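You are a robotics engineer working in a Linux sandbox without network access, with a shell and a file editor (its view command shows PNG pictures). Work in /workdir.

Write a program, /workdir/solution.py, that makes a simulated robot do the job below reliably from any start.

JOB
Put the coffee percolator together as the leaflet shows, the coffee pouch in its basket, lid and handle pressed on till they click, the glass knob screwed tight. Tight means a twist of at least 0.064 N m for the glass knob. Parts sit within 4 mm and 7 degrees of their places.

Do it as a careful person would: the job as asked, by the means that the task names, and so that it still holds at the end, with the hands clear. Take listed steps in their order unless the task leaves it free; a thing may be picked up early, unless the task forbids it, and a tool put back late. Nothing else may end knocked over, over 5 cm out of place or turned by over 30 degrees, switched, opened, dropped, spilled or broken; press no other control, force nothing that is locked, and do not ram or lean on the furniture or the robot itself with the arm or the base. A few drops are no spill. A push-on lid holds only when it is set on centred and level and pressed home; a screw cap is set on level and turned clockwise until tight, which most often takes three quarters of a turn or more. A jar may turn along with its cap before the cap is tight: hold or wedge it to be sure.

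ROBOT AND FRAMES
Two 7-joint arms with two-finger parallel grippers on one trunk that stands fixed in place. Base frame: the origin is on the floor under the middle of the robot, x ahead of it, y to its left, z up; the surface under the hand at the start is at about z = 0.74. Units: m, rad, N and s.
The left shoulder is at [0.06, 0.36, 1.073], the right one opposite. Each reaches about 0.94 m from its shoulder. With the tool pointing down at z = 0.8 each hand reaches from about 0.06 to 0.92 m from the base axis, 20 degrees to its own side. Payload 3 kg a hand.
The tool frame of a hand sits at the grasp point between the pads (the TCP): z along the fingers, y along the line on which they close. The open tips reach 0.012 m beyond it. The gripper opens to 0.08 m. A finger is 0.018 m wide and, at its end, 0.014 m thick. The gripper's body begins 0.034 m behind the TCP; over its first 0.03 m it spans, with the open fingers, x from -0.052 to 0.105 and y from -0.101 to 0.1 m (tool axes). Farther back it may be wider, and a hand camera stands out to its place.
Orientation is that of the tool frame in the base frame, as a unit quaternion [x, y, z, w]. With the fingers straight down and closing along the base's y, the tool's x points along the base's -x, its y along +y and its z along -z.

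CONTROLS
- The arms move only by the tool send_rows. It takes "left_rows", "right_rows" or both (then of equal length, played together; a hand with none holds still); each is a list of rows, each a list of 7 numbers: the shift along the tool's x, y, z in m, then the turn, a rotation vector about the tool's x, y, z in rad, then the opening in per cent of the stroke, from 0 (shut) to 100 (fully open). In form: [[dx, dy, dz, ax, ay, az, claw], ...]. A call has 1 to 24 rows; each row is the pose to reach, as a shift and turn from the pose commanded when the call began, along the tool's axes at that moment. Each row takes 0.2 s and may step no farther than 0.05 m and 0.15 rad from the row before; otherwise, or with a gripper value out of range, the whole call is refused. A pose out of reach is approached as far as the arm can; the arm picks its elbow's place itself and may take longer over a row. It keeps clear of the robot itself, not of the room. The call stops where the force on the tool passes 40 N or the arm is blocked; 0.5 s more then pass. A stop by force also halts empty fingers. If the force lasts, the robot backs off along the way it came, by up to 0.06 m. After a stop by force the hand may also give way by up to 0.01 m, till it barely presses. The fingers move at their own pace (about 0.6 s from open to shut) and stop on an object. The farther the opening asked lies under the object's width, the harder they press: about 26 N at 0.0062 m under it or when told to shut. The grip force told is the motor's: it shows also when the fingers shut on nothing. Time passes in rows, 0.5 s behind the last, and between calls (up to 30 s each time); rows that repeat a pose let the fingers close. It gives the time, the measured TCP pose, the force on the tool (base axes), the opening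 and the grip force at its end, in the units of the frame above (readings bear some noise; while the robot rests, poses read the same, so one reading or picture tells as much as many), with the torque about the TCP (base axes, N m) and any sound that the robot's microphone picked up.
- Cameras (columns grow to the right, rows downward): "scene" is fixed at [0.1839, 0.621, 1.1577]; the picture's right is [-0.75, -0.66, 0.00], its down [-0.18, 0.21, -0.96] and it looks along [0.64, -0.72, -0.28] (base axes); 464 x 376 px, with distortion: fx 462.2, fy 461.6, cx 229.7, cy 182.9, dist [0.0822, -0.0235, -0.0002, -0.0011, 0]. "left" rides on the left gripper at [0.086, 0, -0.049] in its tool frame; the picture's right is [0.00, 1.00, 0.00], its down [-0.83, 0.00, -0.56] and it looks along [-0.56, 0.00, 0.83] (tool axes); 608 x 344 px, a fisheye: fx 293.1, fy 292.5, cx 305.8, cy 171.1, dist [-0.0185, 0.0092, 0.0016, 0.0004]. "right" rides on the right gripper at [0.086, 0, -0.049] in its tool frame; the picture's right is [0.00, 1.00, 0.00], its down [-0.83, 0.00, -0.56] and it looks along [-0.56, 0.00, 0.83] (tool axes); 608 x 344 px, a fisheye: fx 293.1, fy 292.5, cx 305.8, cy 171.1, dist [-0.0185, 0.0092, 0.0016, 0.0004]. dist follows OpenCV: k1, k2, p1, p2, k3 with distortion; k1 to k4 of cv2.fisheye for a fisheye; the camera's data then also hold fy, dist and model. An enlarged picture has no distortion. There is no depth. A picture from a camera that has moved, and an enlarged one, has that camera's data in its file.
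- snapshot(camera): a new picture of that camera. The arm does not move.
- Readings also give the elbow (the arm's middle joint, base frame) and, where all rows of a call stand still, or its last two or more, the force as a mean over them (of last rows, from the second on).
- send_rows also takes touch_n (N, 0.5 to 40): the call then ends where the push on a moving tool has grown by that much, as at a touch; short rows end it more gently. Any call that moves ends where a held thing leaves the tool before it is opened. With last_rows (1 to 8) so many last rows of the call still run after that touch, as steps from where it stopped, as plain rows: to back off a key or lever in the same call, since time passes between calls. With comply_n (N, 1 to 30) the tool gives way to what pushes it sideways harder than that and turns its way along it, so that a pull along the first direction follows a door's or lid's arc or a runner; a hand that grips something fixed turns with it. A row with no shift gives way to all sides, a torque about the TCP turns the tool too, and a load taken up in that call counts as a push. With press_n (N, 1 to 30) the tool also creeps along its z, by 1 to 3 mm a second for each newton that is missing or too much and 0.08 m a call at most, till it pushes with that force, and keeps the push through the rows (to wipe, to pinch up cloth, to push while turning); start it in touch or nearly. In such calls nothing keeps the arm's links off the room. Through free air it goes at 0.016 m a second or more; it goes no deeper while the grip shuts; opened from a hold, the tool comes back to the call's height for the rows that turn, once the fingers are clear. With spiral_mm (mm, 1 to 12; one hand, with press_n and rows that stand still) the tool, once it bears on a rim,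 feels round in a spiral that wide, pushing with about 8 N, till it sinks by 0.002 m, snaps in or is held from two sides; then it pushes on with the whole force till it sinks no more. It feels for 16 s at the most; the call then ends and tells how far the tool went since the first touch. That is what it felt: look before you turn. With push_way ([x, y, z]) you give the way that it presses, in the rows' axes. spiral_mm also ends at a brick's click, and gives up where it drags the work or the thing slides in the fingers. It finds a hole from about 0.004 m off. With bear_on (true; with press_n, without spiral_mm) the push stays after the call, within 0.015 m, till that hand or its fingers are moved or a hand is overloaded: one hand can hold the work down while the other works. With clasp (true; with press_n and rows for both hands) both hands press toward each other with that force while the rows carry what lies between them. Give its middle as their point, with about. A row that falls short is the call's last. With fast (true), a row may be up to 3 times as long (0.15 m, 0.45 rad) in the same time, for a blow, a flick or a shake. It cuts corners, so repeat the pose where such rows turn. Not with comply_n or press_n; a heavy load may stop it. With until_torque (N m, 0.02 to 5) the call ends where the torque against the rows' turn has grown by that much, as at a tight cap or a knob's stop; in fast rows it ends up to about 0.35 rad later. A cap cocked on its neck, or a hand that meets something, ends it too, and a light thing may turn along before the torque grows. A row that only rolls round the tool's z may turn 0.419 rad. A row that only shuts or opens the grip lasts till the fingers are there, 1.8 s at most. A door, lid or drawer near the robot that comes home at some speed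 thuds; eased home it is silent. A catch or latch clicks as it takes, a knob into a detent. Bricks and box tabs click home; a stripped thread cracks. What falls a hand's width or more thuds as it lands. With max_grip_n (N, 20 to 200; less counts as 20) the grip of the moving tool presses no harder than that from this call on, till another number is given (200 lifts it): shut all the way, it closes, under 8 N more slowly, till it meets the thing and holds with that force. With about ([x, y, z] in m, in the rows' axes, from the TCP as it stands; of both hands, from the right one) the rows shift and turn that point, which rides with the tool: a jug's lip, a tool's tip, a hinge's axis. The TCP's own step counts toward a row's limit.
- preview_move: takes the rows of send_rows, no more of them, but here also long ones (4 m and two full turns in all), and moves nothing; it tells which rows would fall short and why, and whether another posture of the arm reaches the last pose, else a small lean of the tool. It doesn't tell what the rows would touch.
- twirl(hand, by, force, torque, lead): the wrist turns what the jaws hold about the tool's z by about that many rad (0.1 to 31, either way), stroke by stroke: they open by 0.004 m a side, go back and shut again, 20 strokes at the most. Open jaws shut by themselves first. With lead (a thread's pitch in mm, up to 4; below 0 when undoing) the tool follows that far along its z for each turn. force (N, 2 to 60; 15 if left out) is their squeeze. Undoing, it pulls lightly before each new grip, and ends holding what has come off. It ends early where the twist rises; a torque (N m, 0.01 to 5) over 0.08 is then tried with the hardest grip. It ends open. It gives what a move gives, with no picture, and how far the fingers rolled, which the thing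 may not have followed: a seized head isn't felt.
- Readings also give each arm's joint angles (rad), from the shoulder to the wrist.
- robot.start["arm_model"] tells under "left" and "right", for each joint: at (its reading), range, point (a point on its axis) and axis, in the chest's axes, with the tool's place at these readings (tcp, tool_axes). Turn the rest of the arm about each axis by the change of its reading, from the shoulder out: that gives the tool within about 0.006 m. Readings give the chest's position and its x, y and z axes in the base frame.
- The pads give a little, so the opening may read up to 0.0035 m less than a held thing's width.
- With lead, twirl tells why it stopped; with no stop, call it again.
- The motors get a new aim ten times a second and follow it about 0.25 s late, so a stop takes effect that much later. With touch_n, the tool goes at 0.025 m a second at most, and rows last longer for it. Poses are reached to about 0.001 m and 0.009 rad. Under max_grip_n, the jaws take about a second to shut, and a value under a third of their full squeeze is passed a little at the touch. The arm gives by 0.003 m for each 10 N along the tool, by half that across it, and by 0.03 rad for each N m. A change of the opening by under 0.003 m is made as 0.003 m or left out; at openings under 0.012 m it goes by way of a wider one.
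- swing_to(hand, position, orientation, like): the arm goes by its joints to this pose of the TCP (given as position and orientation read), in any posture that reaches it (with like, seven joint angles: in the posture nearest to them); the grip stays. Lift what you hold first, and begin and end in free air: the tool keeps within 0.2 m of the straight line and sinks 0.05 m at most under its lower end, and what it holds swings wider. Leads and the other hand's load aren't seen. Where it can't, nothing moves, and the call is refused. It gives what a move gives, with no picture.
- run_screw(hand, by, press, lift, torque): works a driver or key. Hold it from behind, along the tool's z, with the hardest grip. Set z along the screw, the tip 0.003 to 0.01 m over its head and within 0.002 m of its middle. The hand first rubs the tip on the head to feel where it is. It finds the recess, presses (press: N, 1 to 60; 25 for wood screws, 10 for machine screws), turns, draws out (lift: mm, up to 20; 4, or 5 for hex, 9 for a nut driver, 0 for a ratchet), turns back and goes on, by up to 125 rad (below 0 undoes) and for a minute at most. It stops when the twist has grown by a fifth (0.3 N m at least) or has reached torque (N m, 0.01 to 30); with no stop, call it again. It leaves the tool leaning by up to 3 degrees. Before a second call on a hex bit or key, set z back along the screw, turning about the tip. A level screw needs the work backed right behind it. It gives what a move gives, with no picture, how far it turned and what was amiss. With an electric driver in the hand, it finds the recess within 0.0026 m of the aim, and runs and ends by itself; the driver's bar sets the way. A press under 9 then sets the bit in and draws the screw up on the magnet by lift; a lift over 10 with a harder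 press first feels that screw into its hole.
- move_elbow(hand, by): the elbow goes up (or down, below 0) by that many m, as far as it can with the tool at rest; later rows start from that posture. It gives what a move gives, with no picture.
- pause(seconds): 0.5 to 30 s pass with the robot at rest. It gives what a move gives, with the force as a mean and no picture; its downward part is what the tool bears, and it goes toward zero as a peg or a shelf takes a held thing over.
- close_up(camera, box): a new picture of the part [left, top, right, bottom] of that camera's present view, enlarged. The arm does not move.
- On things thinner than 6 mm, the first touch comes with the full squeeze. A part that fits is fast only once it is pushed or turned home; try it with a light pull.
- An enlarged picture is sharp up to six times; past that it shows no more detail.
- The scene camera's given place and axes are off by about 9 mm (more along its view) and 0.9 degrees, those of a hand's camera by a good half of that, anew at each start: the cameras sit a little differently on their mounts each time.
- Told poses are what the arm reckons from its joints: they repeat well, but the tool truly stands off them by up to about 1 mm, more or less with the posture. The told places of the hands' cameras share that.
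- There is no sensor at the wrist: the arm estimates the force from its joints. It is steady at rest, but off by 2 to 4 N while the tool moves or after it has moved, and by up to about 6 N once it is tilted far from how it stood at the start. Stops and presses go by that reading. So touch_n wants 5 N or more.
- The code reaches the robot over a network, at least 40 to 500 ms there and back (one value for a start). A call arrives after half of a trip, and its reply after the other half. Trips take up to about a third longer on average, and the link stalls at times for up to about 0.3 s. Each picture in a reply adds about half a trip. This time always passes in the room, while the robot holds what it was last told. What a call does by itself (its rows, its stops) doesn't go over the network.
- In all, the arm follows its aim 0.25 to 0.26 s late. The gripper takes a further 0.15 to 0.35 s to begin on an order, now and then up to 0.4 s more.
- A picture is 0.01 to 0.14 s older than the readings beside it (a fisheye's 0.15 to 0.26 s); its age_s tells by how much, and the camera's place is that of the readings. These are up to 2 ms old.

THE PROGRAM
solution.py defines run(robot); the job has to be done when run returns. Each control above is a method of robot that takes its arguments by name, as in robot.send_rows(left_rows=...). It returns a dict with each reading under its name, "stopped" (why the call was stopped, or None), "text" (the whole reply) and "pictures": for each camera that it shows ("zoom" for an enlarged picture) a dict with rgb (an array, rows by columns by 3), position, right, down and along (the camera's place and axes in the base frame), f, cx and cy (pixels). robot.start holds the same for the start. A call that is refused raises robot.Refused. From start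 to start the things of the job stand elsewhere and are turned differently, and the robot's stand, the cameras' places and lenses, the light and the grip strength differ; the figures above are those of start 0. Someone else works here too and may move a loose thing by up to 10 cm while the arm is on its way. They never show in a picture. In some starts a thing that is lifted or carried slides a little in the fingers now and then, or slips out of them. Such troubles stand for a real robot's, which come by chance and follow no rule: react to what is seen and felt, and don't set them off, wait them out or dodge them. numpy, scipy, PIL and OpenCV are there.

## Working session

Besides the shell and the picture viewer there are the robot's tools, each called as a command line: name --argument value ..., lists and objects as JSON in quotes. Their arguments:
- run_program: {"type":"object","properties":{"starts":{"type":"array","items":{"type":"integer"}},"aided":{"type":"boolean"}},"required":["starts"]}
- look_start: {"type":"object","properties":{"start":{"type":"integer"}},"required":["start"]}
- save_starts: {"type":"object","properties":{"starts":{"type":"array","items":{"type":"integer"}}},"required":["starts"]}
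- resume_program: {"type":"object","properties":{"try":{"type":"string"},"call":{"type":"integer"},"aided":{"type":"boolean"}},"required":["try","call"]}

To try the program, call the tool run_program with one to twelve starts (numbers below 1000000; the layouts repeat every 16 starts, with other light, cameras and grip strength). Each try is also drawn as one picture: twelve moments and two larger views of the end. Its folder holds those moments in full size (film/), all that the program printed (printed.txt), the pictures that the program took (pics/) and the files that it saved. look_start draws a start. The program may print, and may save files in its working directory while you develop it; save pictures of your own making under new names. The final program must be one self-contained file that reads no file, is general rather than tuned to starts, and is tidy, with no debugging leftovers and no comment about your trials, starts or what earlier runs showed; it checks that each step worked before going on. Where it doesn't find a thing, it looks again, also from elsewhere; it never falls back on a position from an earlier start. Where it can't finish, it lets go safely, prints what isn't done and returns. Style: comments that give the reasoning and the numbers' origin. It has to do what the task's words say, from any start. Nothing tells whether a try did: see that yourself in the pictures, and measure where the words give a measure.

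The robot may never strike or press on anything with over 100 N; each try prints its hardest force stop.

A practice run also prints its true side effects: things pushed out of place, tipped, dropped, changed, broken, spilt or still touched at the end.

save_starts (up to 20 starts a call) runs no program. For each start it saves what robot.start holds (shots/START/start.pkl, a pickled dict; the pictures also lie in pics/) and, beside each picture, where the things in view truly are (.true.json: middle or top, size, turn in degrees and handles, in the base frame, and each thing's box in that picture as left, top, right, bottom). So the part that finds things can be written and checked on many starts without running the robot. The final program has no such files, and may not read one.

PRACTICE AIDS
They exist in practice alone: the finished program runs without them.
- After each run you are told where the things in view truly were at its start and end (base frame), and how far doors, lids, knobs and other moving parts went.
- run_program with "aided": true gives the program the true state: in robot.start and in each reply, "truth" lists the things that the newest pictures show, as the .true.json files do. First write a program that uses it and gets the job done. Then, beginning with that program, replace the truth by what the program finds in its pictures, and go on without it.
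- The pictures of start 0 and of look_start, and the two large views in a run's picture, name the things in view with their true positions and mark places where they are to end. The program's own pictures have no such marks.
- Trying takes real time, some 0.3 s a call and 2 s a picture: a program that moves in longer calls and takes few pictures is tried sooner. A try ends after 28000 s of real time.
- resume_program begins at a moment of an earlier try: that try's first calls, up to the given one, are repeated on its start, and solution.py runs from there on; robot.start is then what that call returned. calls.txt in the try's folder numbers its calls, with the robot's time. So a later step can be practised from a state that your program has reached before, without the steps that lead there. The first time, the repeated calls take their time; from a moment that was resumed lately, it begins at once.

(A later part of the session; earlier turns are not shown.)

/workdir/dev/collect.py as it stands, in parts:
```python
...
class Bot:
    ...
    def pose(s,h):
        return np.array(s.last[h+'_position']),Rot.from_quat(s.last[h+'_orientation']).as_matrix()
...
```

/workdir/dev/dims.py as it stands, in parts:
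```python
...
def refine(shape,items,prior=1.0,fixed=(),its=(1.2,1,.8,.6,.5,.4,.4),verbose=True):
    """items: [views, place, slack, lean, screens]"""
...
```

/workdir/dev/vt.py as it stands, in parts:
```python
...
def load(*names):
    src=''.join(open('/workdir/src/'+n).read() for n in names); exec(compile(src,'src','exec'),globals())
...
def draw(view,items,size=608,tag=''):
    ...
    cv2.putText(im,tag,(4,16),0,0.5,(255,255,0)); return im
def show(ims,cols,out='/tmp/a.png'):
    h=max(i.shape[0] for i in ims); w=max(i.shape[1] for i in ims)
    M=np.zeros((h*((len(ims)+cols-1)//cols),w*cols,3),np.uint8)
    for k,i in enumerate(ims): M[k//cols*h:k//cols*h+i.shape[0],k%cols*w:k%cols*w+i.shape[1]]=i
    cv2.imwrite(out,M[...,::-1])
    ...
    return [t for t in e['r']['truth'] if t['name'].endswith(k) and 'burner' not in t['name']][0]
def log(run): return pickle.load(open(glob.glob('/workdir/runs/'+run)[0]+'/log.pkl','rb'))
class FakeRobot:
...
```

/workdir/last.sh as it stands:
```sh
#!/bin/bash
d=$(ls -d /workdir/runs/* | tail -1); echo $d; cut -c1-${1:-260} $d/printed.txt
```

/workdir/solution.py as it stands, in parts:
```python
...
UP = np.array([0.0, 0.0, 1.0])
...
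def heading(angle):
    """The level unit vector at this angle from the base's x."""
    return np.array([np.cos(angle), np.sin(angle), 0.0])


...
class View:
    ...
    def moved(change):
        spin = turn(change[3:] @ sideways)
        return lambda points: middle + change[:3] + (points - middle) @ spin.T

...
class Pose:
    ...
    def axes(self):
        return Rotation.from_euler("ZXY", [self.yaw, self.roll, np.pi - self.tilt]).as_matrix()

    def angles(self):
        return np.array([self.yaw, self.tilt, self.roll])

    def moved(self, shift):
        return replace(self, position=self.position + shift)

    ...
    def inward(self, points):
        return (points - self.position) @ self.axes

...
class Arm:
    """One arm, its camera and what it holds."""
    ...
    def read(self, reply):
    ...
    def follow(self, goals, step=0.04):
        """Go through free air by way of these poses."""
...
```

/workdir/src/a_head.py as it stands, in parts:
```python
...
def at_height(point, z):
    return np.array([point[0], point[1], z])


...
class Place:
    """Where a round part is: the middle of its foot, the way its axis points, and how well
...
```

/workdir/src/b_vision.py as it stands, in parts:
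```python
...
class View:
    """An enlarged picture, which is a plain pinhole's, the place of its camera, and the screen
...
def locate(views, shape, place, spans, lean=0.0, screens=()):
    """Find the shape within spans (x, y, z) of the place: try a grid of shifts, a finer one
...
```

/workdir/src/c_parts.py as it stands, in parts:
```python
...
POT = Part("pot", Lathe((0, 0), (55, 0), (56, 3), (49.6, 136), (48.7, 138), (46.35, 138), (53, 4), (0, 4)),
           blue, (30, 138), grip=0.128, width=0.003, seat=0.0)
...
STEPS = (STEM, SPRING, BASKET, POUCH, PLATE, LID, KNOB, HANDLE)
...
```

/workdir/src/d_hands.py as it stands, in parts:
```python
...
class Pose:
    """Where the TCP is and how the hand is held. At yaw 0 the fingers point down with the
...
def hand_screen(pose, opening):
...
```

```bash
cd /workdir && cut -c1-210 runs/017_start12/printed.txt | grep -v "settled in" | head -150
```

```text
[15 32s]   pot yaw -154 -155.0
[15 32s] survey front 0.534 yaw -154 pot 0.60 (0.686,-0.047) lid 0.97 (0.743,-0.266) basket 0.82 (0.759,0.136) stem 0.78 (0.598,0.159) pouch 0.63 (0.636,0.335) plate 0.84 (0.609,-0.267) knob 0.99 (0.829,-0.354)
[37 76s] calibrated right [ 6.2  0.7  0.2  9.   0.8 -1.2] [ 0.6843 -0.0411  0.74  ] miss 0.44
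[61 126s] calibrated left [-1.8  0.8 -8.2  1.6 -2.4 -0.7] [ 0.686  -0.0415  0.74  ] miss 0.29
[76 162s]   pot yaw -154 -155.0
[76 162s] survey front 0.530 yaw -154 pot 0.65 (0.686,-0.042) lid 0.98 (0.739,-0.259) basket 0.77 (0.758,0.132) stem 0.80 (0.595,0.155) pouch 0.42 (0.635,0.335) plate 0.85 (0.606,-0.261) knob 0.99 (0.825,-0.348
[76 162s] === FIT stem
[81 179s]   see find stem m0.85 at [0.5953 0.1546 0.7393] moved [-0.1 -0.3 -0.7] lean 0.0 err [ 0.3 -0.4 -0.7] tilt 0
[85 186s]   send l {'touch_n': 8} [0.5957 0.1545 0.8722] F [0.7, 0.6, 0.9] w 0.0238 
[86 187s]   send l {'max_grip_n': 200} [0.5957 0.1545 0.8722] F [0.6, 0.8, 1.0] w 0.0073 
[86 187s] picked stem left tilt0 roll0 yaw-21 cost0.0 hold [ -0.2  -0.2 132.2]
[89 193s]   see aim stem m0.83 at [ 0.6686 -0.0709  0.9067] moved [0.8 0.1 0.7] lean 0.1 err [0.5 0.5 0.7] tilt 0
[90 193s]   see find_pot pot m0.83 at [ 0.6861 -0.0414  0.7403] moved [0.  0.5 0.3] lean 0.0 err [-0.1 -0.5  0.3] tilt 0
[99 208s]   send l {'touch_n': 8} [ 0.6846 -0.0422  0.9413] F [-1.1, -0.5, 0.6] w 0.0073 
[100 213s]   send l {'touch_n': 8} [ 0.6844 -0.0424  0.8767] F [-0.7, 0.9, 4.0] w 0.0073 
[100 213s] lowered: left 1.0 (entry 134.0 end -1.0) xy off [-0.44  0.36] hold [  0.3   0.4 131.5] [ 0.006  0.001 -1.   ]
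[104 218s]   see find_pot pot m0.87 at [ 0.6861 -0.0417  0.74  ] moved [-0.1 -0.3 -0. ] lean 0.0 err [-0.1 -0.8 -0. ] tilt 0
[105 218s]   see is_seated stem m0.94 at [ 0.6851 -0.0418  0.7446] moved [-1.  -0.1  0.6] lean 0.1 err [ 0.2 -0.7  0.6] tilt 0
[105 218s] seated stem True {'centre': [0.685, -0.041, 0.815], 'tilt': 0, 'foot_top_z': [0.744, 0.886]}
[105 218s] === FIT spring
[110 229s]   see find spring m0.94 at [0.6287 0.2304 0.7363] moved [ 2.4 -1.1 -3.7] lean 0.0 err [ 2.7 -0.6 -3.7] tilt 0
[112 233s]   send l {'touch_n': 8} [0.6289 0.2305 0.7533] F [-0.3, 1.0, -0.2] w 0.0323 
[113 234s]   send l {'max_grip_n': 200} [0.6289 0.2304 0.7534] F [0.3, 0.8, 0.8] w 0.0152 
[113 234s] picked spring left tilt0 roll0 yaw-13 cost0.0 hold [ 0.2 -0.1 13.4]
[116 241s]   see aim spring m0.92 at [ 0.6638 -0.0763  0.9077] moved [-2.2 -4.2 -4.2] lean 0.8 err [-3.1 -6.3 -4.3] tilt 0
[117 241s]   see find_pot pot m0.93 at [ 0.686  -0.0413  0.74  ] moved [-0.   0.3  0. ] lean 0.0 err [-0.2 -0.5  0. ] tilt 0
[118 241s]   see aim stem m1.00 at [ 0.6852 -0.0415  0.744 ] moved [-0.8 -0.2  0. ] lean 0.0 err [ 0.2 -0.5  0. ] tilt 0
[127 252s]   send l {'touch_n': 8} [ 0.6879 -0.0378  0.8989] F [0.8, 0.1, 0.2] w 0.0152 stopped in row 6 (left hand): the force on the tool changed 
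[127 252s] lowered: left 75.2 (entry 80.0 end 40.0) xy off [ 0.75 -0.12] hold [-4.6  0.4 17.6] [ 0.014 -0.002 -1.   ]
[131 256s]   see aim spring m0.91 at [ 0.6643 -0.076   0.9083] moved [-2.6 -5.7 -4.7] lean 2.0 err [ -6.  -12.   -9.7] tilt 1
[132 256s]   see find_pot pot m0.91 at [ 0.6862 -0.0414  0.7399] moved [ 0.1 -0.1 -0.1] lean 0.0 err [-0.  -0.6 -0.1] tilt 0
[133 256s]   see aim stem m1.00 at [ 0.6853 -0.0416  0.7439] moved [-0.9 -0.2  0. ] lean 0.0 err [ 0.3 -0.6 -0.1] tilt 0
[142 269s]   send l {'touch_n': 8} [ 0.6915 -0.0324  0.8679] F [-0.3, -1.1, 1.2] w 0.0152 
[142 269s] lowered: left 39.8 (entry 80.0 end 40.0) xy off [ 0.76 -0.41] hold [-10.9   1.3  22.3] [-0.004 -0.032 -0.999]
[143 271s]   send l {} [ 0.6915 -0.0324  0.868 ] F [-0.6, -0.8, 1.2] w 0.0323 heard: thud 
[146 275s]   see find_pot pot m0.87 at [ 0.6859 -0.0414  0.7402] moved [-0.3  0.   0.2] lean 0.0 err [-0.3 -0.6  0.2] tilt 0
[147 275s]   see is_seated spring m0.67 at [ 0.6887 -0.0369  0.8147] moved [2.8 4.5 8.6] lean 2.7 err [-28.4 -24.5  72.7] tilt 90
[147 275s] seated spring False {'centre': [0.717, -0.012, 0.751], 'tilt': 90, 'foot_top_z': [0.741, 0.762]}
The spring doesn't sit in its place.
[147 275s] === FIT basket
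[152 285s]   see find basket m0.91 at [0.7574 0.1319 0.7406] moved [-0.4 -0.1  0.6] lean 0.0 err [-0.6 -1.1  0.6] tilt 0
[154 290s]   send l {'touch_n': 8} [0.7572 0.1321 0.7723] F [1.3, 0.3, 2.2] w 0.029 
[155 291s]   send l {'max_grip_n': 200} [0.7571 0.1321 0.7722] F [1.1, 0.0, 2.0] w 0.0125 
[155 291s] picked basket left tilt0 roll0 yaw-18 cost0.0 hold [-0.4 -0.1 32.2]
[158 298s]   see aim basket m0.87 at [ 0.6679 -0.0714  0.9126] moved [0.5 0.  0.6] lean 0.2 err [ 0.9 -0.4  0.6] tilt 0
[159 298s]   see find_pot pot m0.89 at [ 0.6862 -0.0413  0.7401] moved [0.3 0.1 0.1] lean 0.0 err [-0.  -0.5  0.1] tilt 0
[160 298s]   see aim stem m1.00 at [ 0.6854 -0.0414  0.7441] moved [-0.8 -0.1  0. ] lean 0.0 err [ 0.4 -0.4  0.1] tilt 0
[165 309s]   send l {'touch_n': 8} [ 0.6854 -0.0418  0.8547] F [0.7, 0.2, -0.2] w 0.0125 
[165 309s] lowered: left -1.0 (entry 62.0 end -1.0) xy off [ 0.37 -0.53] hold [-0.1  0.4 31.6] [ 0.003  0.002 -1.   ]
[169 315s]   see find_pot pot m0.87 at [ 0.6862 -0.0413  0.7401] moved [-0.   0.   0.1] lean 0.0 err [-0.  -0.5  0.1] tilt 0
[170 315s]   see is_seated basket m0.54 at [ 0.6878 -0.0373  0.817 ] moved [ 1.7  4.  -7.1] lean 0.2 err [ 2.8  3.6 11. ] tilt 0
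[170 315s] seated basket False {'centre': [0.685, -0.041, 0.826], 'tilt': 0, 'foot_top_z': [0.806, 0.846]}
The basket doesn't sit in its place.
[170 315s] === FIT pouch
[175 328s]   see find pouch m0.85 at [0.6339 0.3318 0.7433] moved [-0.7 -2.7  3.3] lean 0.0 err [-1.1 -3.2  3.3] tilt 0
[177 333s]   send l {'touch_n': 8} [0.6337 0.332  0.7572] F [0.8, 1.5, 1.0] w 0.0756 
[178 335s]   send l {'max_grip_n': 20} [0.6334 0.3321 0.7572] F [0.6, 1.8, 2.4] w 0.0515 
[178 335s] picked pouch left tilt0 roll0 yaw57 cost0.3 hold [-0.  -0.5 17.2]
[182 345s]   see aim pouch m0.71 at [ 0.6674 -0.0743  0.9121] moved [ 0.1 -3.3 -0.1] lean 0.8 err [ 1.6 -0.4  0.1] tilt 0
[183 345s]   see find_pot pot m0.87 at [ 0.6862 -0.0413  0.7401] moved [ 0.1 -0.   0.1] lean 0.0 err [ 0.1 -0.5  0.1] tilt 0
[184 345s]   see aim stem m0.97 at [ 0.6855 -0.0417  0.7441] moved [-0.7 -0.3  0. ] lean 0.0 err [ 0.5 -0.7  0.1] tilt 0
[193 356s]   send l {'touch_n': 8} [ 0.6857 -0.038   0.8919] F [0.6, 0.6, 1.4] w 0.0512 
[193 356s] lowered: left 48.6 (entry 60.0 end 48.5) xy off [0.08 0.63] hold [-2.7  1.3 17.2] [ 0.004  0.013 -1.   ]
[197 361s]   see find_pot pot m0.87 at [ 0.6859 -0.0415  0.7401] moved [-0.3 -0.1  0.1] lean 0.0 err [-0.3 -0.6  0.1] tilt 0
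[198 361s]   see is_seated pouch m0.95 at [ 0.6874 -0.0388  0.8159] moved [  1.5   2.7 -10.1] lean 2.2 err [1.9 1.3 6.9] tilt 0
[198 361s] seated pouch False {'centre': [0.685, -0.04, 0.822], 'tilt': 0, 'foot_top_z': [0.809, 0.835]}
The pouch doesn't sit in its place.
[198 361s] === FIT plate
[204 378s]   see find plate m0.83 at [ 0.6071 -0.261   0.7408] moved [ 0.8 -0.5  0.8] lean 0.0 err [-1.9 -0.   0.8] tilt 0
[211 387s]   send r {'touch_n': 8} [ 0.6071 -0.2603  0.7567] F [-1.2, 0.2, 1.1] w 0.0323 
[212 389s]   send r {'max_grip_n': 200} [ 0.6072 -0.2605  0.7568] F [-1.0, 0.5, 1.2] w 0.0142 
[212 389s] picked plate right tilt0 roll0 yaw10 cost0.0 hold [ 0.2 -0.6 16.8]
[215 395s]   see aim plate m0.83 at [ 0.6683 -0.0094  0.9132] moved [-2.2  0.4  1. ] lean 0.6 err [-1.6 -0.4  1.2] tilt 0
[216 395s]   see find_pot pot m0.85 at [ 0.6846 -0.0414  0.7403] moved [-1.3  0.   0.3] lean 0.0 err [-1.6 -0.6  0.3] tilt 0
[217 395s]   see aim stem m0.98 at [ 0.6837 -0.042   0.7443] moved [-0.9 -0.6  0. ] lean 0.0 err [-1.3 -1.   0.3] tilt 0
[226 407s]   send r {'touch_n': 8} [ 0.6856 -0.042   0.8785] F [-1.3, 0.3, 1.8] w 0.0142 
[226 407s] lowered: left -1.5 (entry 22.0 end -1.0) xy off [0.24 0.44] hold [-1.2  1.2 15.8] [ 0.006  0.    -1.   ]
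[230 412s]   see find_pot pot m0.87 at [ 0.6845 -0.0411  0.7404] moved [-0.1  0.3  0.4] lean 0.0 err [-1.7 -0.2  0.4] tilt 0
[231 412s]   see is_seated plate m0.33 at [ 0.6837 -0.0449  0.8593] moved [-0.9 -3.9 -5.1] lean 5.0 err [-1.8 -4.4 13.3] tilt 0
[231 412s] seated plate False {'centre': [0.686, -0.041, 0.854], 'tilt': 0, 'foot_top_z': [0.846, 0.862]}
The plate doesn't sit in its place.
[231 412s] === FIT lid
[236 422s]   see find lid m0.84 at [ 0.7398 -0.2592  0.7401] moved [ 0.6 -0.5  0.1] lean 0.0 err [-2.2 -0.2  0.1] tilt 0
[239 428s]   send r {'touch_n': 8} [ 0.7397 -0.2588  0.7733] F [-1.6, -0.3, 1.9] w 0.0482 
[240 430s]   send r {'max_grip_n': 200} [ 0.7399 -0.2592  0.7732] F [-1.5, 0.1, 1.5] w 0.03 
[240 430s] picked lid right tilt0 roll0 yaw8 cost0.0 hold [ 0.   0.1 33.2]
[243 437s]   see aim lid m0.78 at [ 0.6665 -0.0091  0.9147] moved [-1.2  0.9  0.8] lean 0.3 err [-1.5 -1.2  0.7] tilt 0
[244 437s]   see find_pot pot m0.86 at [ 0.6848 -0.0414  0.7405] moved [ 0.2 -0.4  0.5] lean 0.0 err [-1.4 -0.6  0.5] tilt 0
[253 449s]   send r {'touch_n': 8} [ 0.6863 -0.042   0.9054] F [-0.2, -1.1, 1.7] w 0.03 stopped in row 13 (right hand): the force on the tool change
[253 449s] lowered: left 1.5 (entry 7.0 end -2.0) xy off [0.32 0.25] hold [-1.3  0.8 32.4] [ 0.007 -0.    -1.   ]
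[254 453s]   send r {'touch_n': 24} [ 0.6864 -0.0423  0.9043] F [-0.7, -1.5, 1.4] w 0.03 heard: snap stopped in row 16 (right hand): the force on the tool change
[258 458s]   see find_pot lid m0.82 at [ 0.6847 -0.0411  0.8713] moved [-0.1  0.3  0.3] lean 0.0 err [-1.3 -0.1  0.3] tilt 0
[259 458s]   see is_seated lid m0.83 at [ 0.6846 -0.0409  0.8712] moved [-0.   0.2 -0.1] lean 0.4 err [-1.4 -0.   0.2] tilt 0
[259 458s] seated lid True {'centre': [0.686, -0.041, 0.887], 'tilt': 0, 'foot_top_z': [0.871, 0.903]}
[259 458s] === FIT knob
[264 468s]   see find knob m0.98 at [ 0.8242 -0.348   0.7434] moved [-0.6 -0.1  3.4] lean 0.0 err [-3.8  0.   3.9] tilt 0
[272 478s]   send r {'touch_n': 8} [ 0.8242 -0.3478  0.761 ] F [-1.8, -1.0, 1.9] w 0.0482 
[273 480s]   send r {'max_grip_n': 200} [ 0.8242 -0.3478  0.7608] F [-1.8, -0.8, 1.7] w 0.0307 
[273 480s] picked knob right tilt0 roll0 yaw1 cost0.8 hold [-0.1 -0.3 20.8]
[277 488s]   see aim knob m0.86 at [ 0.6658 -0.007   0.9313] moved [-2.6  3.   1.3] lean 4.6 err [-0.9 -1.3  1.8] tilt 0
[278 488s]   see find_pot lid m0.85 at [ 0.6849 -0.0413  0.8714] moved [ 0.2 -0.2  0.4] lean 0.0 err [-1.1 -0.3  0.4] tilt 0
[284 496s]   send r {'touch_n': 8} [ 0.6871 -0.043   0.9237] F [-1.9, 0.6, 1.4] w 0.0307 stopped in row 9 (right hand): the force on the tool changed
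[284 496s] lowered: left 6.6 (entry 6.0 end 0.0) xy off [ 0.07 -0.19] hold [-3.9  0.7 19.5] [ 0.084  0.022 -0.996]
[285 501s]   send r {'press_n': 10} [ 0.6839 -0.0429  0.9225] F [-2.7, 0.7, 9.2] w 0.0307 
[291 510s]   see find_pot lid m0.84 at [ 0.6843 -0.0405  0.8714] moved [-0.6  0.8  0.4] lean 0.0 err [-1.7 -0.5  0.4] tilt 0
[291 510s]   pot yaw -156 -156.0
[292 510s]   see fit_knob knob m0.95 at [ 0.6876 -0.0439  0.9065] moved [ 3.3 -3.4  7.1] lean 0.0 err [ 1.6 -3.9  6. ] tilt 0
[294 514s]   send r {'touch_n': 8} [ 0.6841 -0.0403  0.9267] F [-0.9, 0.3, 3.4] w 0.0479 
[295 516s]   send r {'max_grip_n': 200} [ 0.6842 -0.0399  0.9271] F [0.4, 1.2, 3.0] w 0.0307 
[296 521s]   send r {'press_n': 10} [ 0.6859 -0.0408  0.9258] F [-1.5, 1.2, 10.7] w 0.0307 
[303 533s]   see find_pot lid m0.83 at [ 0.6841 -0.0408  0.8712] moved [-0.2 -0.2  0.2] lean 0.0 err [-0.9 -0.8  0.2] tilt 0
[303 533s]   pot yaw -156 -156.0
[304 533s]   see fit_knob knob m0.95 at [ 0.6872 -0.0439  0.9056] moved [ 3.1 -3.1  6.4] lean 0.0 err [ 2.2 -3.9  6.1] tilt 0
[306 537s]   send r {'touch_n': 8} [ 0.6842 -0.0407  0.9266] F [0.7, -0.4, 1.3] w 0.0479 
[307 539s]   send r {'max_grip_n': 200} [ 0.6842 -0.0407  0.9261] F [0.0, -0.4, 0.6] w 0.0304 
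[308 544s]   send r {'press_n': 10} [ 0.6852 -0.0411  0.9249] F [-1.0, 0.4, 9.8] w 0.0304 
[315 555s]   see find_pot lid m0.84 at [ 0.6837 -0.0409  0.8712] moved [-0.4 -0.1  0.2] lean 0.0 err [-1.3  0.1  0.2] tilt 0
[315 555s]   pot yaw -156 -156.0
[316 555s]   see fit_knob knob m0.96 at [ 0.6862 -0.0433  0.9033] moved [ 2.5 -2.4  4.1] lean 0.0 err [ 1.2 -2.3  4.8] tilt 0
[324 565s]   send r {'touch_n': 8} [ 0.6835 -0.0412  0.924 ] F [-1.7, 1.7, 1.8] w 0.0475 
[325 567s]   send r {'max_grip_n': 200} [ 0.6836 -0.0408  0.9241] F [-1.8, 2.2, 1.6] w 0.0307 
[326 572s]   send r {'press_n': 10} [ 0.6851 -0.0413  0.9228] F [0.2, -1.3, 10.8] w 0.0307 
[333 583s]   see find_pot lid m0.85 at [ 0.6832 -0.0417  0.8713] moved [-0.6 -0.8  0.3] lean 0.0 err [-1.8 -0.7  0.3] tilt 0
[333 583s]   pot yaw -156 -156.0
[334 583s]   see fit_knob knob m0.96 at [ 0.6851 -0.0437  0.9019] moved [ 2.  -2.   2.6] lean 0.0 err [ 0.1 -2.7  4.4] tilt 0
[339 590s]   send r {'touch_n': 8} [ 0.683  -0.0419  0.9229] F [-0.7, -0.4, 0.0] w 0.0479 
[340 592s]   send r {'max_grip_n': 200} [ 0.6832 -0.0413  0.9233] F [1.0, 0.8, 0.1] w 0.0307 
[341 597s]   send r {'press_n': 10} [ 0.6843 -0.0426  0.9225] F [0.1, 0.1, 8.9] w 0.0307 
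[347 607s]   see find_pot lid m0.81 at [ 0.6825 -0.0428  0.8711] moved [-0.7 -1.1  0.1] lean 0.0 err [-1.5 -0.8  0.1] tilt 0
[347 607s]   pot yaw 136 136.0
[348 607s]   see fit_knob knob m0.97 at [ 0.6845 -0.0447  0.9011] moved [ 2.  -1.9  1.9] lean 0.0 err [ 0.5 -2.7  4.6] tilt 0
[352 613s]   send r {'touch_n': 8} [ 0.6823 -0.0427  0.9217] F [-0.1, 0.6, 1.5] w 0.0479 
[353 614s]   send r {'max_grip_n': 200} [ 0.6824 -0.0426  0.9218] F [0.1, 1.3, 1.5] w 0.0304 
[354 619s]   send r {'press_n': 10} [ 0.6847 -0.0426  0.9218] F [-0.4, 0.8, 10.4] w 0.0307 
[361 631s]   see find_pot lid m0.81 at [ 0.6828 -0.0426  0.8712] moved [0.3 0.2 0.2] lean 0.0 err [-1.2 -0.6  0.2] tilt 0
[361 631s]   pot yaw 0 -1.0
[362 631s]   see fit_knob knob m0.97 at [ 0.6845 -0.0446  0.9011] moved [ 1.7 -1.9  1.8] lean 0.0 err [ 0.5 -2.6  4.6] tilt 0
[366 637s]   send r {'touch_n': 8} [ 0.6826 -0.0419  0.9219] F [-0.4, 0.1, 2.7] w 0.0479 
[367 638s]   send r {'max_grip_n': 200} [ 0.6828 -0.0418  0.922 ] F [0.1, 0.6, 2.7] w 0.0307 
[368 643s]   send r {'press_n': 10} [ 0.6843 -0.0423  0.922 ] F [-1.6, 0.2, 9.6] w 0.0307 
[374 652s]   see find_pot lid m0.80 at [ 0.6822 -0.043   0.8713] moved [-0.6 -0.4  0.3] lean 0.0 err [-1.8 -0.   0.3] tilt 0
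[374 652s]   pot yaw -106 -105.0
[375 652s]   see fit_knob knob m0.97 at [ 0.6843 -0.045   0.9014] moved [ 2.  -2.   2.1] lean 0.0 err [ 0.3 -2.   4.9] tilt 0
[378 657s]   see find_pot lid m0.87 at [ 0.6821 -0.0432  0.8714] moved [-0.1 -0.1  0.4] lean 0.0 err [-1.9 -0.2  0.4] tilt 0
[379 657s]   see is_seated knob m0.96 at [ 0.6836 -0.0457  0.901 ] moved [ 1.5 -2.6  3.6] lean 2.9 err [-1.  -2.2  4.4] tilt 0
[379 657s] seated knob False {'centre': [0.684, -0.043, 0.913], 'tilt': 0, 'foot_top_z': [0.897, 0.93]}
The knob doesn't sit in its place.
[379 657s] === FIT handle
[384 671s]   see find handle m0.83 at [ 0.5686 -0.4236  0.7521] moved [ 0.6 -0.1 -0.4] lean 1.4 err [-1.2 -1.2  0.1] tilt 89
[384 671s]   see find handle m0.40 at [ 0.5718 -0.3359  0.748 ] moved [ 1.9 -3.4 -4.5] lean 3.3 err [-0.9 -4.3 -2.5] tilt 89
```

```bash
cd /workdir && cat > see.py <<'E'
import sys,glob,re,cv2,numpy as np
# see.py RUN regex cols width
d=sorted(glob.glob('/workdir/runs/'+sys.argv[1]+'*')); F=[f for r in d for f in sorted(glob.glob(r+'/see_*.jpg')) if re.search(sys.argv[2],f.split('/')[-1])]
cols,w=int(sys.argv[3]),int(sys.argv[4]); ims=[]
for f in F[:cols*6]:
    im=cv2.resize(cv2.imread(f),(w,w),interpolation=cv2.INTER_AREA); cv2.putText(im,f.split('/')[-2][9:],(4,w-6),0,.5,(0,255,255)); ims.append(im)
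M=np.zeros((w*((len(ims)+cols-1)//cols),w*cols,3),np.uint8)
for k,i in enumerate(ims): M[k//cols*w:k//cols*w+w,k%cols*w:k%cols*w+w]=i
cv2.imwrite('/tmp/a.png',M); print(len(F))
E
python3 see.py 017 '(find|aim)_(spring|pouch|knob)|seated_(knob|pouch)' 3 500
```

```text
9
```

View /tmp/a.png

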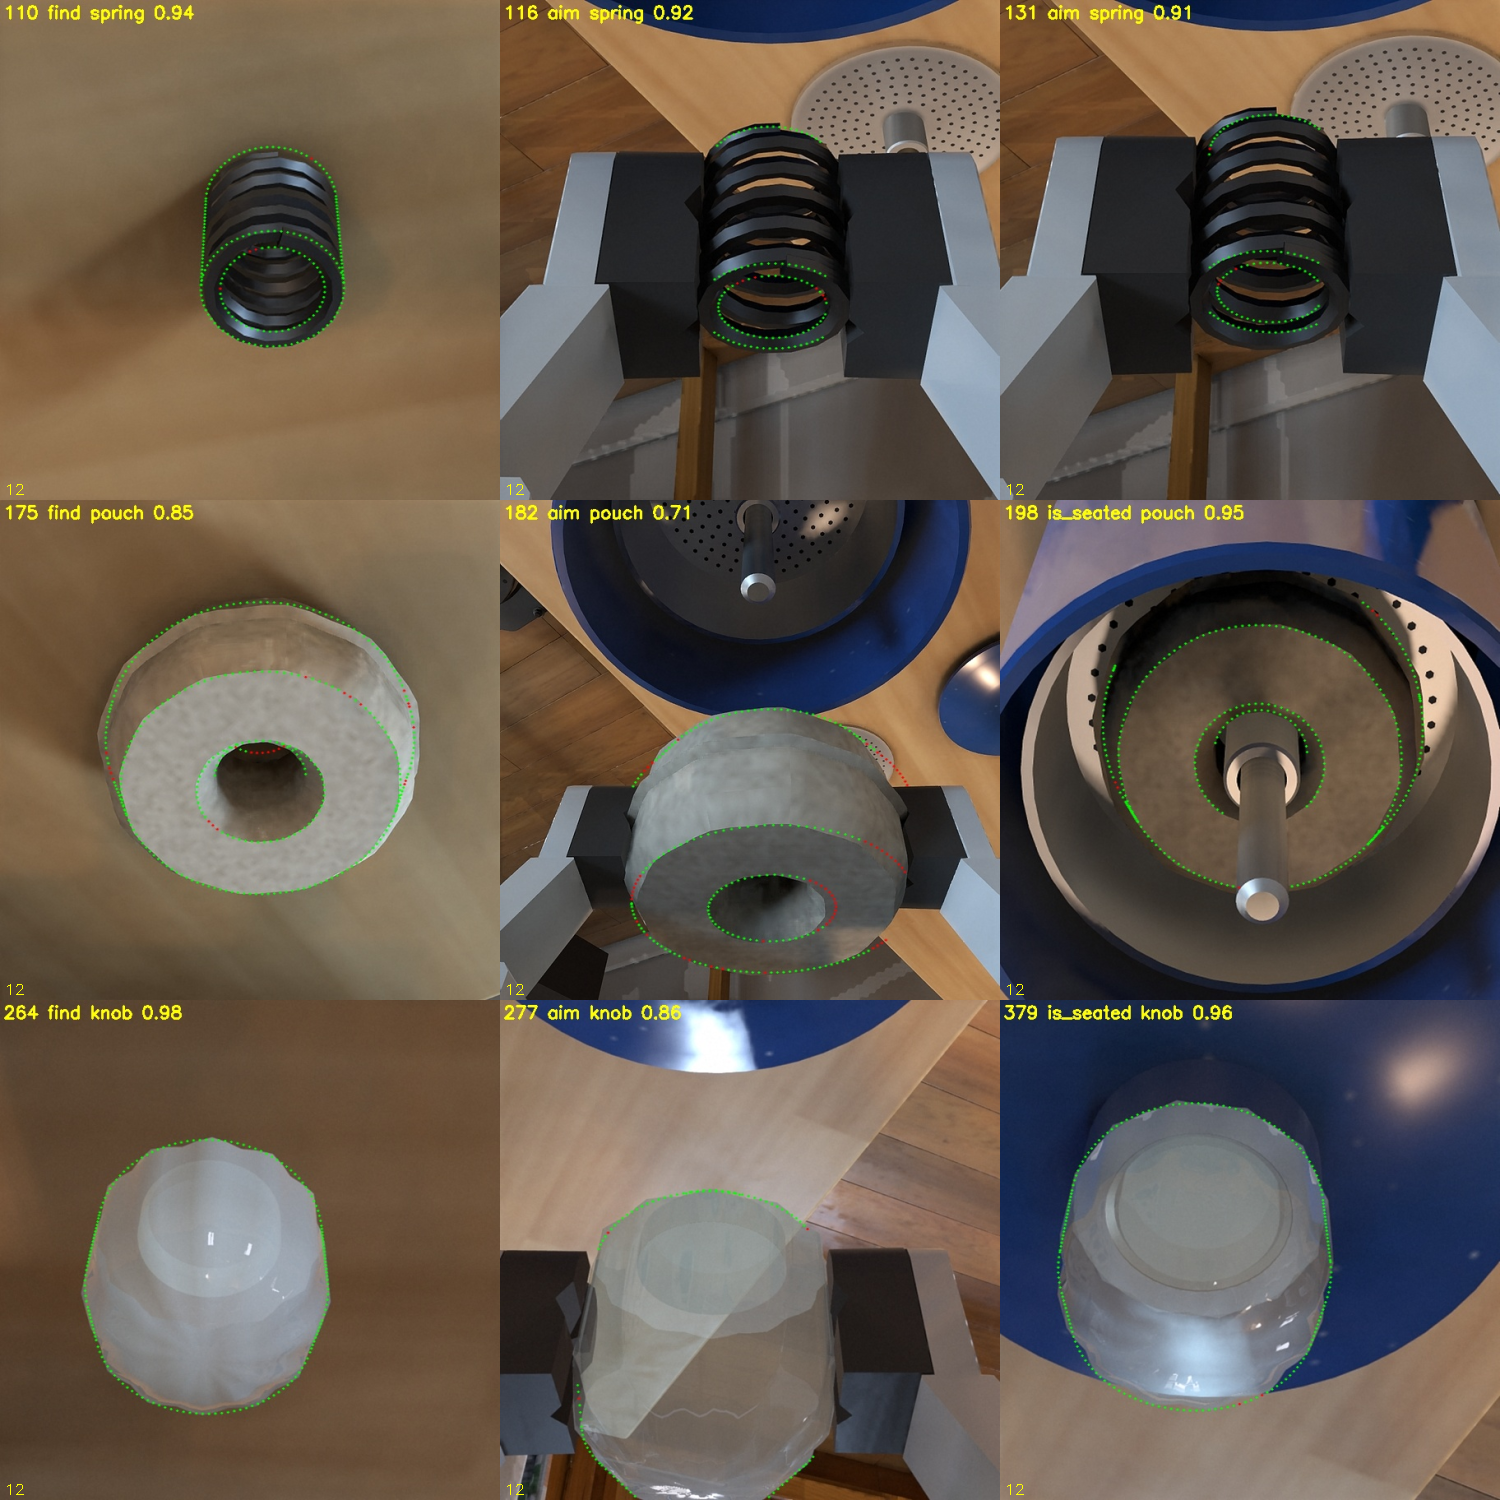

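```bash
cd /workdir && grep "settled in" runs/017_start12/printed.txt | cut -c1-100; ls runs/017_start12/pics | head -8; sed -n 95,101p runs/017_start12/calls.txt | cut -c1-200; cat runs/017_start12/pics/110_zoom.json
cat >> dev/vt.py <<'E'
import json
def entries(pat):
    for d in sorted(glob.glob('/workdir/runs/'+pat)):
        if not os.path.exists(d+'/log.pkl'): continue
        for e in pickle.load(open(d+'/log.pkl','rb')): e['dir']=d; yield e
def eview(e):
    f='%s/pics/%03d_zoom'%(e['dir'],e['call']); j=json.load(open(f+'.json'))
    pic={k:np.array(j[k]) for k in('position','right','down','along','f','cx','cy')}; pic['rgb']=cv2.imread(f+'.png')[...,::-1].copy()
    p,a,w,m,_,_=e['arms'][e['arm']]; return View(pic,m,hand_screen(Pose(p,*a),w))
def epose(e):
    p,a,*_=e['arms'][e['arm']]; return Pose(p,*a)
PARTS={p.name:p for p in (POT,*STEPS)}
E
```

```text
[84 183s]   settled in 3 [ 0.46  0.19 -0.3 ] [-0.3 -3.9 -0.7]
[98 202s]   settled in 7 [-0.71 -0.52 -0.25] [-2.7 -7.9 -0.5]
[111 230s]   settled in 1 [ 0.17  0.04 -0.1 ] [ 0.8 -1.8 -2.2]
[126 250s]   settled in 7 [ 0.44 -0.2   0.08] [ 7.2 -3.6 -1.5]
[141 266s]   settled in 7 [ 0.11 -0.93  0.31] [-2.   6.8  1.6]
[153 287s]   settled in 1 [-0.14 -0.32  0.3 ] [2.6 0.  0. ]
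[164 304s]   settled in 3 [ 0.2  0.  -0.2] [ 0.  -1.3 -2. ]
[176 330s]   settled in 1 [-0.46  0.08  0.3 ] [ 0.4 -1.  -1.8]
[192 354s]   settled in 7 [0.51 0.63 0.1 ] [-1.8 -0.7  2.9]
[210 384s]   settled in 6 [-0.12  0.43  1.  ] [2.2 2.4 3.8]
[225 404s]   settled in 7 [-0.21  0.33  0.46] [-0.   1.9  2.3]
[238 425s]   settled in 2 [-0.18 -0.31 -0.  ] [-3.9  2.1  1.9]
[252 446s]   settled in 7 [0.28 0.58 0.46] [ 0.   5.7 -0.8]
[271 475s]   settled in 7 [-0.18 -0.12  0.3 ] [-5.9 -6.   4. ]
[283 494s]   settled in 4 [ 0.06 -0.13  0.57] [ 0.6 -1.3  2.9]
[293 512s]   settled in 1 [-0.2   0.31  0.38] [1.3 3.8 1.3]
[305 535s]   settled in 1 [0.2  0.36 0.11] [-0.6 -1.2 -2.6]
[323 563s]   settled in 7 [-0.53 -0.2   0.19] [ 3.8  3.9 -5. ]
[338 588s]   settled in 4 [-0.17 -0.48 -0.21] [ 1.3 -2.6  1.2]
[351 611s]   settled in 3 [ 0.08  0.33 -0.27] [-0.6  0.   0. ]
[365 634s]   settled in 3 [-0.02  0.54  0.64] [1.3 0.  0. ]
[387 674s]   settled in 3 [-0.47 -0.13 -0.5 ] [-0.6  2.9 -2.8]
[401 696s]   settled in 7 [ 0.18  0.45 -0.23] [-5.9 -0.6 -1.2]
000_left.json
000_left.png
000_right.json
000_right.png
000_scene.json
000_scene.png
005_zoom.json
005_zoom.png
95 199.6 s send_rows
96 200.4 s send_rows
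97 201.3 s send_rows
98 202.2 s send_rows
99 207.7 s send_rows
100 212.7 s send_rows
101 214.0 s send_rowscat: runs/017_start12/pics/110_zoom.json: No such file or directory
```

```bash
cd /workdir && ls runs/017_start12/pics | grep png | tr '\n' ' ' | cut -c1-700; echo; head -8 runs/017_start12/calls.txt; cat runs/017_start12/pics/005_zoom.json
cat > dev/x1.py <<'E'

def run(robot):
    rng=np.random.default_rng(1)
    a=Arm(robot,'left'); b=Arm(robot,'right'); b.follow([Pose(np.array([.45,-.43,1.06]),0.)])
    def err(g): return np.r_[(a.pose.position-g.position)*1e3,(a.pose.angles()-g.angles())*1e3]
    def raw(rows): a.read(robot.send_rows(left_rows=np.array(rows,float).tolist()))
    def corr(g,kp,kr): return np.r_[kp*a.pose.inward(g.position),kr*Rotation.from_matrix(a.pose.axes.T@g.axes).as_rotvec(),100]
    for mode in ('g1','g.5','pos','wait','dither','ditherz'):
        E=[]
        for k in range(7):
            g=Pose(np.array([.66,0,.93])+rng.uniform(-.03,.03,3)*[1,1,.2],-2.1+rng.uniform(-.1,.1))
            a.follow([g.moved(.035*heading(g.yaw)+.024*UP)]); a.follow([g.moved(.024*UP)],.01); a.follow([g],.02); e=[err(g)]
            for it in range(4):
                if mode=='g1': raw([corr(g,1,1)])
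                if mode=='g.5': raw([corr(g,.5,.5)])
                if mode=='pos': raw([corr(g,1,0)])
                if mode=='wait': raw([corr(g,0,0)]*8)
                if mode=='dither':
                    c=corr(g,1,1)*(it>0); c[6]=100
                    raw([c+np.r_[(-1)**j*(1-j/8)*np.array([.002,.002,.001,.015,.015,.015]),0] for j in range(9)])
                if mode=='ditherz':
                    c=corr(g,1,1); raw([c+[0,0,-.008,0,0,0,0],c+[0,0,-.008,0,0,0,0],c+[0,0,-.004,0,0,0,0],c])
                e.append(err(g))
            E.append(e)
        E=np.array(E); print(mode,'xy rms',np.sqrt((E[...,:2]**2).sum(2).mean(0)).round(2),'ang rms',np.sqrt((E[...,3:]**2).sum(2).mean(0)).round(1)); print(E[0].round(1))
E
cat src/[a-y]_*.py dev/x1.py > solution.py
```

```text
000_left.png 000_right.png 000_scene.png 005_zoom.png 009_zoom.png 016_zoom.png 020_zoom.png 025_zoom.png 029_zoom.png 033_zoom.png 037_zoom.png 041_zoom.png 044_zoom.png 048_zoom.png 056_zoom.png 060_zoom.png 064_zoom.png 068_zoom.png 072_zoom.png 075_zoom.png 079_zoom.png 084_zoom.png 088_zoom.png 094_zoom.png 097_zoom.png 103_zoom.png 113_zoom.png 114_zoom.png 129_zoom.png 130_zoom.png 136_zoom.png 143_zoom.png 144_zoom.png 145_zoom.png 159_zoom.png 160_zoom.png 161_zoom.png 176_zoom.png 177_zoom.png 182_zoom.png 189_zoom.png 190_zoom.png 191_zoom.png 201_zoom.png 202_zoom.png 208_zoom.png 216_zoom.png 217_zoom.png 218_zoom.png 231_zoom.png 232_zoom.png 239_zoom.png 251_zoom.png 252_zoom.

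1 4.0 s send_rows
2 7.5 s send_rows
3 8.7 s pause
4 8.8 s close_up
5 12.8 s send_rows
6 14.0 s pause
7 14.1 s close_up
8 19.8 s send_rows
{"position": [0.5989, 0.2694, 1.1577], "right": [0.0012, 1.0, 0.0004], "down": [0.9403, -0.0014, 0.3404], "along": [0.3404, -0.0001, -0.9403], "f": 385.6, "cx": 308.1, "cy": 301.7, "age_s": 0.154}
```

run_program --starts '[12]'

```text
start 12: the program ran to its end; ended at 407 s after 295 calls; force stops 0; side effects: none; picture: runs/018_start12/film.png
truly, at the start (base frame, m): percolator pot middle [0.688, -0.04, 0.809], turned -155.0 degrees; pump stem middle [0.595, 0.155, 0.811], turned -50.0 degrees; basket spring middle [0.626, 0.231, 0.749], turned 160.0 degrees; coffee basket middle [0.758, 0.133, 0.76], turned 94.0 degrees; coffee pouch middle [0.635, 0.335, 0.753], turned -78.0 degrees; spreader plate middle [0.609, -0.261, 0.748], turned -60.0 degrees; percolator lid middle [0.742, -0.259, 0.756], turned 8.0 degrees; glass knob middle [0.828, -0.348, 0.756], turned -91.0 degrees; wooden handle middle [0.571, -0.377, 0.753], turned -91.0 degrees
truly, at the end (base frame, m): percolator pot middle [0.688, -0.04, 0.809], turned -155.0 degrees; pump stem middle [0.595, 0.155, 0.811], turned -50.0 degrees; basket spring middle [0.626, 0.231, 0.749], turned 160.0 degrees; coffee basket middle [0.758, 0.133, 0.76], turned 94.0 degrees; coffee pouch middle [0.635, 0.335, 0.753], turned -78.0 degrees; spreader plate middle [0.609, -0.261, 0.748], turned -60.0 degrees; percolator lid middle [0.742, -0.259, 0.756], turned 8.0 degrees; glass knob middle [0.828, -0.348, 0.756], turned -91.0 degrees; wooden handle middle [0.571, -0.377, 0.753], turned -91.0 degrees; leaflet middle [1.066, -0.018, 0.873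], turned -78.0 degrees
g1 xy rms [0.53 0.39 0.67 0.47 0.49] ang rms [6.3 6.6 6.1 5.9 5.2]
[[-0.3  0.1 -1.1  0.3 -2.8 -0.6]
 [-0.2  0.3  0.5  0.3  4.  -4.9]
 [ 0.3  0.1  0.3  0.3 -2.8 -0.6]
 [ 0.3  0.1  0.5  0.3 -2.8 -0.6]
 [-0.5 -0.8 -0.5  0.3  0.9  8.9]]
g.5 xy rms [0.75 0.52 0.51 0.58 0.63] ang rms [4.2 4.6 4.4 4.7 5.7]
[[-0.5 -0.7 -0.2  4.6  1.8 -0.9]
 [-0.4 -0.3 -0.2  4.6  1.8 -0.9]
 [ 0.4  0.4 -0.3 -2.6  1.8 -0.9]
 [ 0.3  0.4 -0.3 -2.6  1.8 -0.9]
 [-0.5 -0.3 -0.3 -2.6  1.8 -0.9]]
pos xy rms [0.43 0.61 0.71 0.35 0.39] ang rms [6.9 6.1 6.1 6.1 6. ]
[[ 0.5  0.1 -0.1  2.3 -2.7 -0.7]
 [ 0.4  0.2 -0.1  2.3 -2.7 -0.7]
 [-0.5 -0.4 -0.2  2.3 -2.7 -0.7]
 [ 0.2 -0.1 -0.   2.3 -2.7 -0.7]
 [ 0.2 -0.2  0.1  1.3 -2.7 -0.7]]
wait xy rms [0.45 0.42 0.4  0.42 0.4 ] ang rms [5.7 5.7 5.7 5.7 5.7]
[[ 0.  -0.4 -0.  -2.5  1.9  3.5]
 [ 0.  -0.3 -0.  -2.5  1.9  3.5]
 [ 0.  -0.3 -0.  -2.5  1.9  3.5]
 [ 0.  -0.3 -0.  -2.5  1.9  3.5]
 [ 0.  -0.3 -0.  -2.5  1.9  3.5]]
dither xy rms [0.59 0.34 0.37 0.4  0.52] ang rms [5.8 6.3 6.2 4.9 5.1]
[[ 0.   0.6 -0.3  0.2 -2.8 -5.3]
 [ 0.3  0.3 -0.1 -4.2 -3.7 -7.1]
 [ 0.   0.1 -0.5  2.   2.8  5.3]
 [ 0.1 -0.2  0.8  0.2 -1.9 -3.5]
 [ 0.   0.3 -0.3  2.   3.5 -1.9]]
ditherz xy rms [0.46 0.59 0.48 0.55 0.56] ang rms [5.4 6.5 5.8 5.7 7.2]
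[[-0.1 -0.1 -0.2  1.2 -3.6 -2.6]
 [-0.1  0.2 -0.3 -3.3  0.1  4.5]
 [ 0.8  0.2  1.  -3.3 -2.8 -5.3]
 [-0.4 -0.5 -0.5  5.7 -0.8  2.7]
 [ 0.5  0.1  0.5 -3.3 -0.8  2.7]]
```

```bash
cd /workdir; ./last.sh
```

```text
/workdir/runs/018_start12
g1 xy rms [0.53 0.39 0.67 0.47 0.49] ang rms [6.3 6.6 6.1 5.9 5.2]
[[-0.3  0.1 -1.1  0.3 -2.8 -0.6]
 [-0.2  0.3  0.5  0.3  4.  -4.9]
 [ 0.3  0.1  0.3  0.3 -2.8 -0.6]
 [ 0.3  0.1  0.5  0.3 -2.8 -0.6]
 [-0.5 -0.8 -0.5  0.3  0.9  8.9]]
g.5 xy rms [0.75 0.52 0.51 0.58 0.63] ang rms [4.2 4.6 4.4 4.7 5.7]
[[-0.5 -0.7 -0.2  4.6  1.8 -0.9]
 [-0.4 -0.3 -0.2  4.6  1.8 -0.9]
 [ 0.4  0.4 -0.3 -2.6  1.8 -0.9]
 [ 0.3  0.4 -0.3 -2.6  1.8 -0.9]
 [-0.5 -0.3 -0.3 -2.6  1.8 -0.9]]
pos xy rms [0.43 0.61 0.71 0.35 0.39] ang rms [6.9 6.1 6.1 6.1 6. ]
[[ 0.5  0.1 -0.1  2.3 -2.7 -0.7]
 [ 0.4  0.2 -0.1  2.3 -2.7 -0.7]
 [-0.5 -0.4 -0.2  2.3 -2.7 -0.7]
 [ 0.2 -0.1 -0.   2.3 -2.7 -0.7]
 [ 0.2 -0.2  0.1  1.3 -2.7 -0.7]]
wait xy rms [0.45 0.42 0.4  0.42 0.4 ] ang rms [5.7 5.7 5.7 5.7 5.7]
[[ 0.  -0.4 -0.  -2.5  1.9  3.5]
 [ 0.  -0.3 -0.  -2.5  1.9  3.5]
 [ 0.  -0.3 -0.  -2.5  1.9  3.5]
 [ 0.  -0.3 -0.  -2.5  1.9  3.5]
 [ 0.  -0.3 -0.  -2.5  1.9  3.5]]
dither xy rms [0.59 0.34 0.37 0.4  0.52] ang rms [5.8 6.3 6.2 4.9 5.1]
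[[ 0.   0.6 -0.3  0.2 -2.8 -5.3]
 [ 0.3  0.3 -0.1 -4.2 -3.7 -7.1]
 [ 0.   0.1 -0.5  2.   2.8  5.3]
 [ 0.1 -0.2  0.8  0.2 -1.9 -3.5]
 [ 0.   0.3 -0.3  2.   3.5 -1.9]]
ditherz xy rms [0.46 0.59 0.48 0.55 0.56] ang rms [5.4 6.5 5.8 5.7 7.2]
[[-0.1 -0.1 -0.2  1.2 -3.6 -2.6]
 [-0.1  0.2 -0.3 -3.3  0.1  4.5]
 [ 0.8  0.2  1.  -3.3 -2.8 -5.3]
 [-0.4 -0.5 -0.5  5.7 -0.8  2.7]
 [ 0.5  0.1  0.5 -3.3 -0.8  2.7]]
```

```bash
cd /workdir && python3 - <<'E'
s=open('dev/vt.py').read()
s=s.replace("""    f='%s/pics/%03d_zoom'%(e['dir'],e['call']); j=json.load(open(f+'.json'))
""","""    k=sum(1 for l in open(e['dir']+'/calls.txt') if 'close_up' in l and int(l.split()[0])<=e['call'])
    f=sorted(glob.glob(e['dir']+'/pics/*_zoom.png'),key=lambda f:int(f.split('/')[-1].split('_')[0]))[k-1][:-4]; j=json.load(open(f+'.json'))
""")
open('dev/vt.py','w').write(s)
E
cat > /tmp/t13.py <<'E'
exec(open('/workdir/dev/dims.py').read())
E=list(entries('017*'))
for name in ('spring','pouch','knob'):
    part=PARTS[name]; items=[]
    for e in E:
        if e['name']!=name or not (e['who']=='find' or (name=='knob' and e['who'] in('fit_knob','is_seated'))): continue
        t=e['truth']; z=t['foot_top_z'][0]; v=eview(e); pl=Place(at_height(t['centre'],z+.0002*(z>.8)),UP)
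        pl=locate([v],part.shape,pl,(.004,.004,0)); print(name,e['call'],pl.foot,pl.match,t['centre'])
        items.append([[v],pl,(.003,.003,0),0,[]])
    sh=refine(part.shape,items,prior=.7,fixed=[(0,1),(1,1)])
    show([draw(it[0][0],[(sh,it[1])],500) for it in items[:3]],3,'/tmp/r_%s.png'%name)
E
python3 /tmp/t13.py
```

```text
spring 110 [0.6258 0.231  0.74  ] 0.858815149220336 [0.626, 0.231, 0.749]
   (6.29, 0.00)?, (7.77, 0.00), (7.99, 16.85), (5.91, 16.71)
   match [0.91]
pouch 175 [0.6348 0.3338 0.74  ] 0.7918710912190113 [0.635, 0.335, 0.753]
   (8.88, 0.00)?, (25.30, 0.00)?, (30.31, 8.63), (29.61, 12.73)?, (26.01, 26.16), (11.60, 26.00)?, (8.55, 21.78)
   match [0.73]
knob 264 [ 0.8264 -0.3482  0.74  ] 0.899811599163768 [0.828, -0.348, 0.756]
knob 292 [ 0.6841 -0.041   0.9012] 0.7034217331762777 [0.686, -0.04, 0.917]
knob 304 [ 0.6853 -0.0422  0.9002] 0.7737176052754564 [0.685, -0.04, 0.916]
knob 316 [ 0.6847 -0.0419  0.8992] 0.8103603574041793 [0.685, -0.041, 0.915]
knob 334 [ 0.6837 -0.0424  0.8982] 0.8586566753033636 [0.685, -0.041, 0.914]
knob 348 [ 0.6831 -0.0429  0.8972] 0.8323774737199334 [0.684, -0.042, 0.913]
knob 362 [ 0.6831 -0.0431  0.8972] 0.8439215226162323 [0.684, -0.042, 0.913]
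knob 375 [ 0.6828 -0.043   0.8972] 0.8213702370433273 [0.684, -0.043, 0.913]
knob 379 [ 0.682  -0.0438  0.8972] 0.8424610776336009 [0.684, -0.043, 0.913]
   (0.00, 0.00)?, (10.00, 0.00)?, (10.00, 6.00)?, (16.04, 6.82), (16.38, 18.42), (14.56, 26.86), (8.00, 32.00)?, (0.00, 33.00)?
   match [0.8  0.75 0.82 0.88 0.89 0.86 0.91 0.87 0.85]
```

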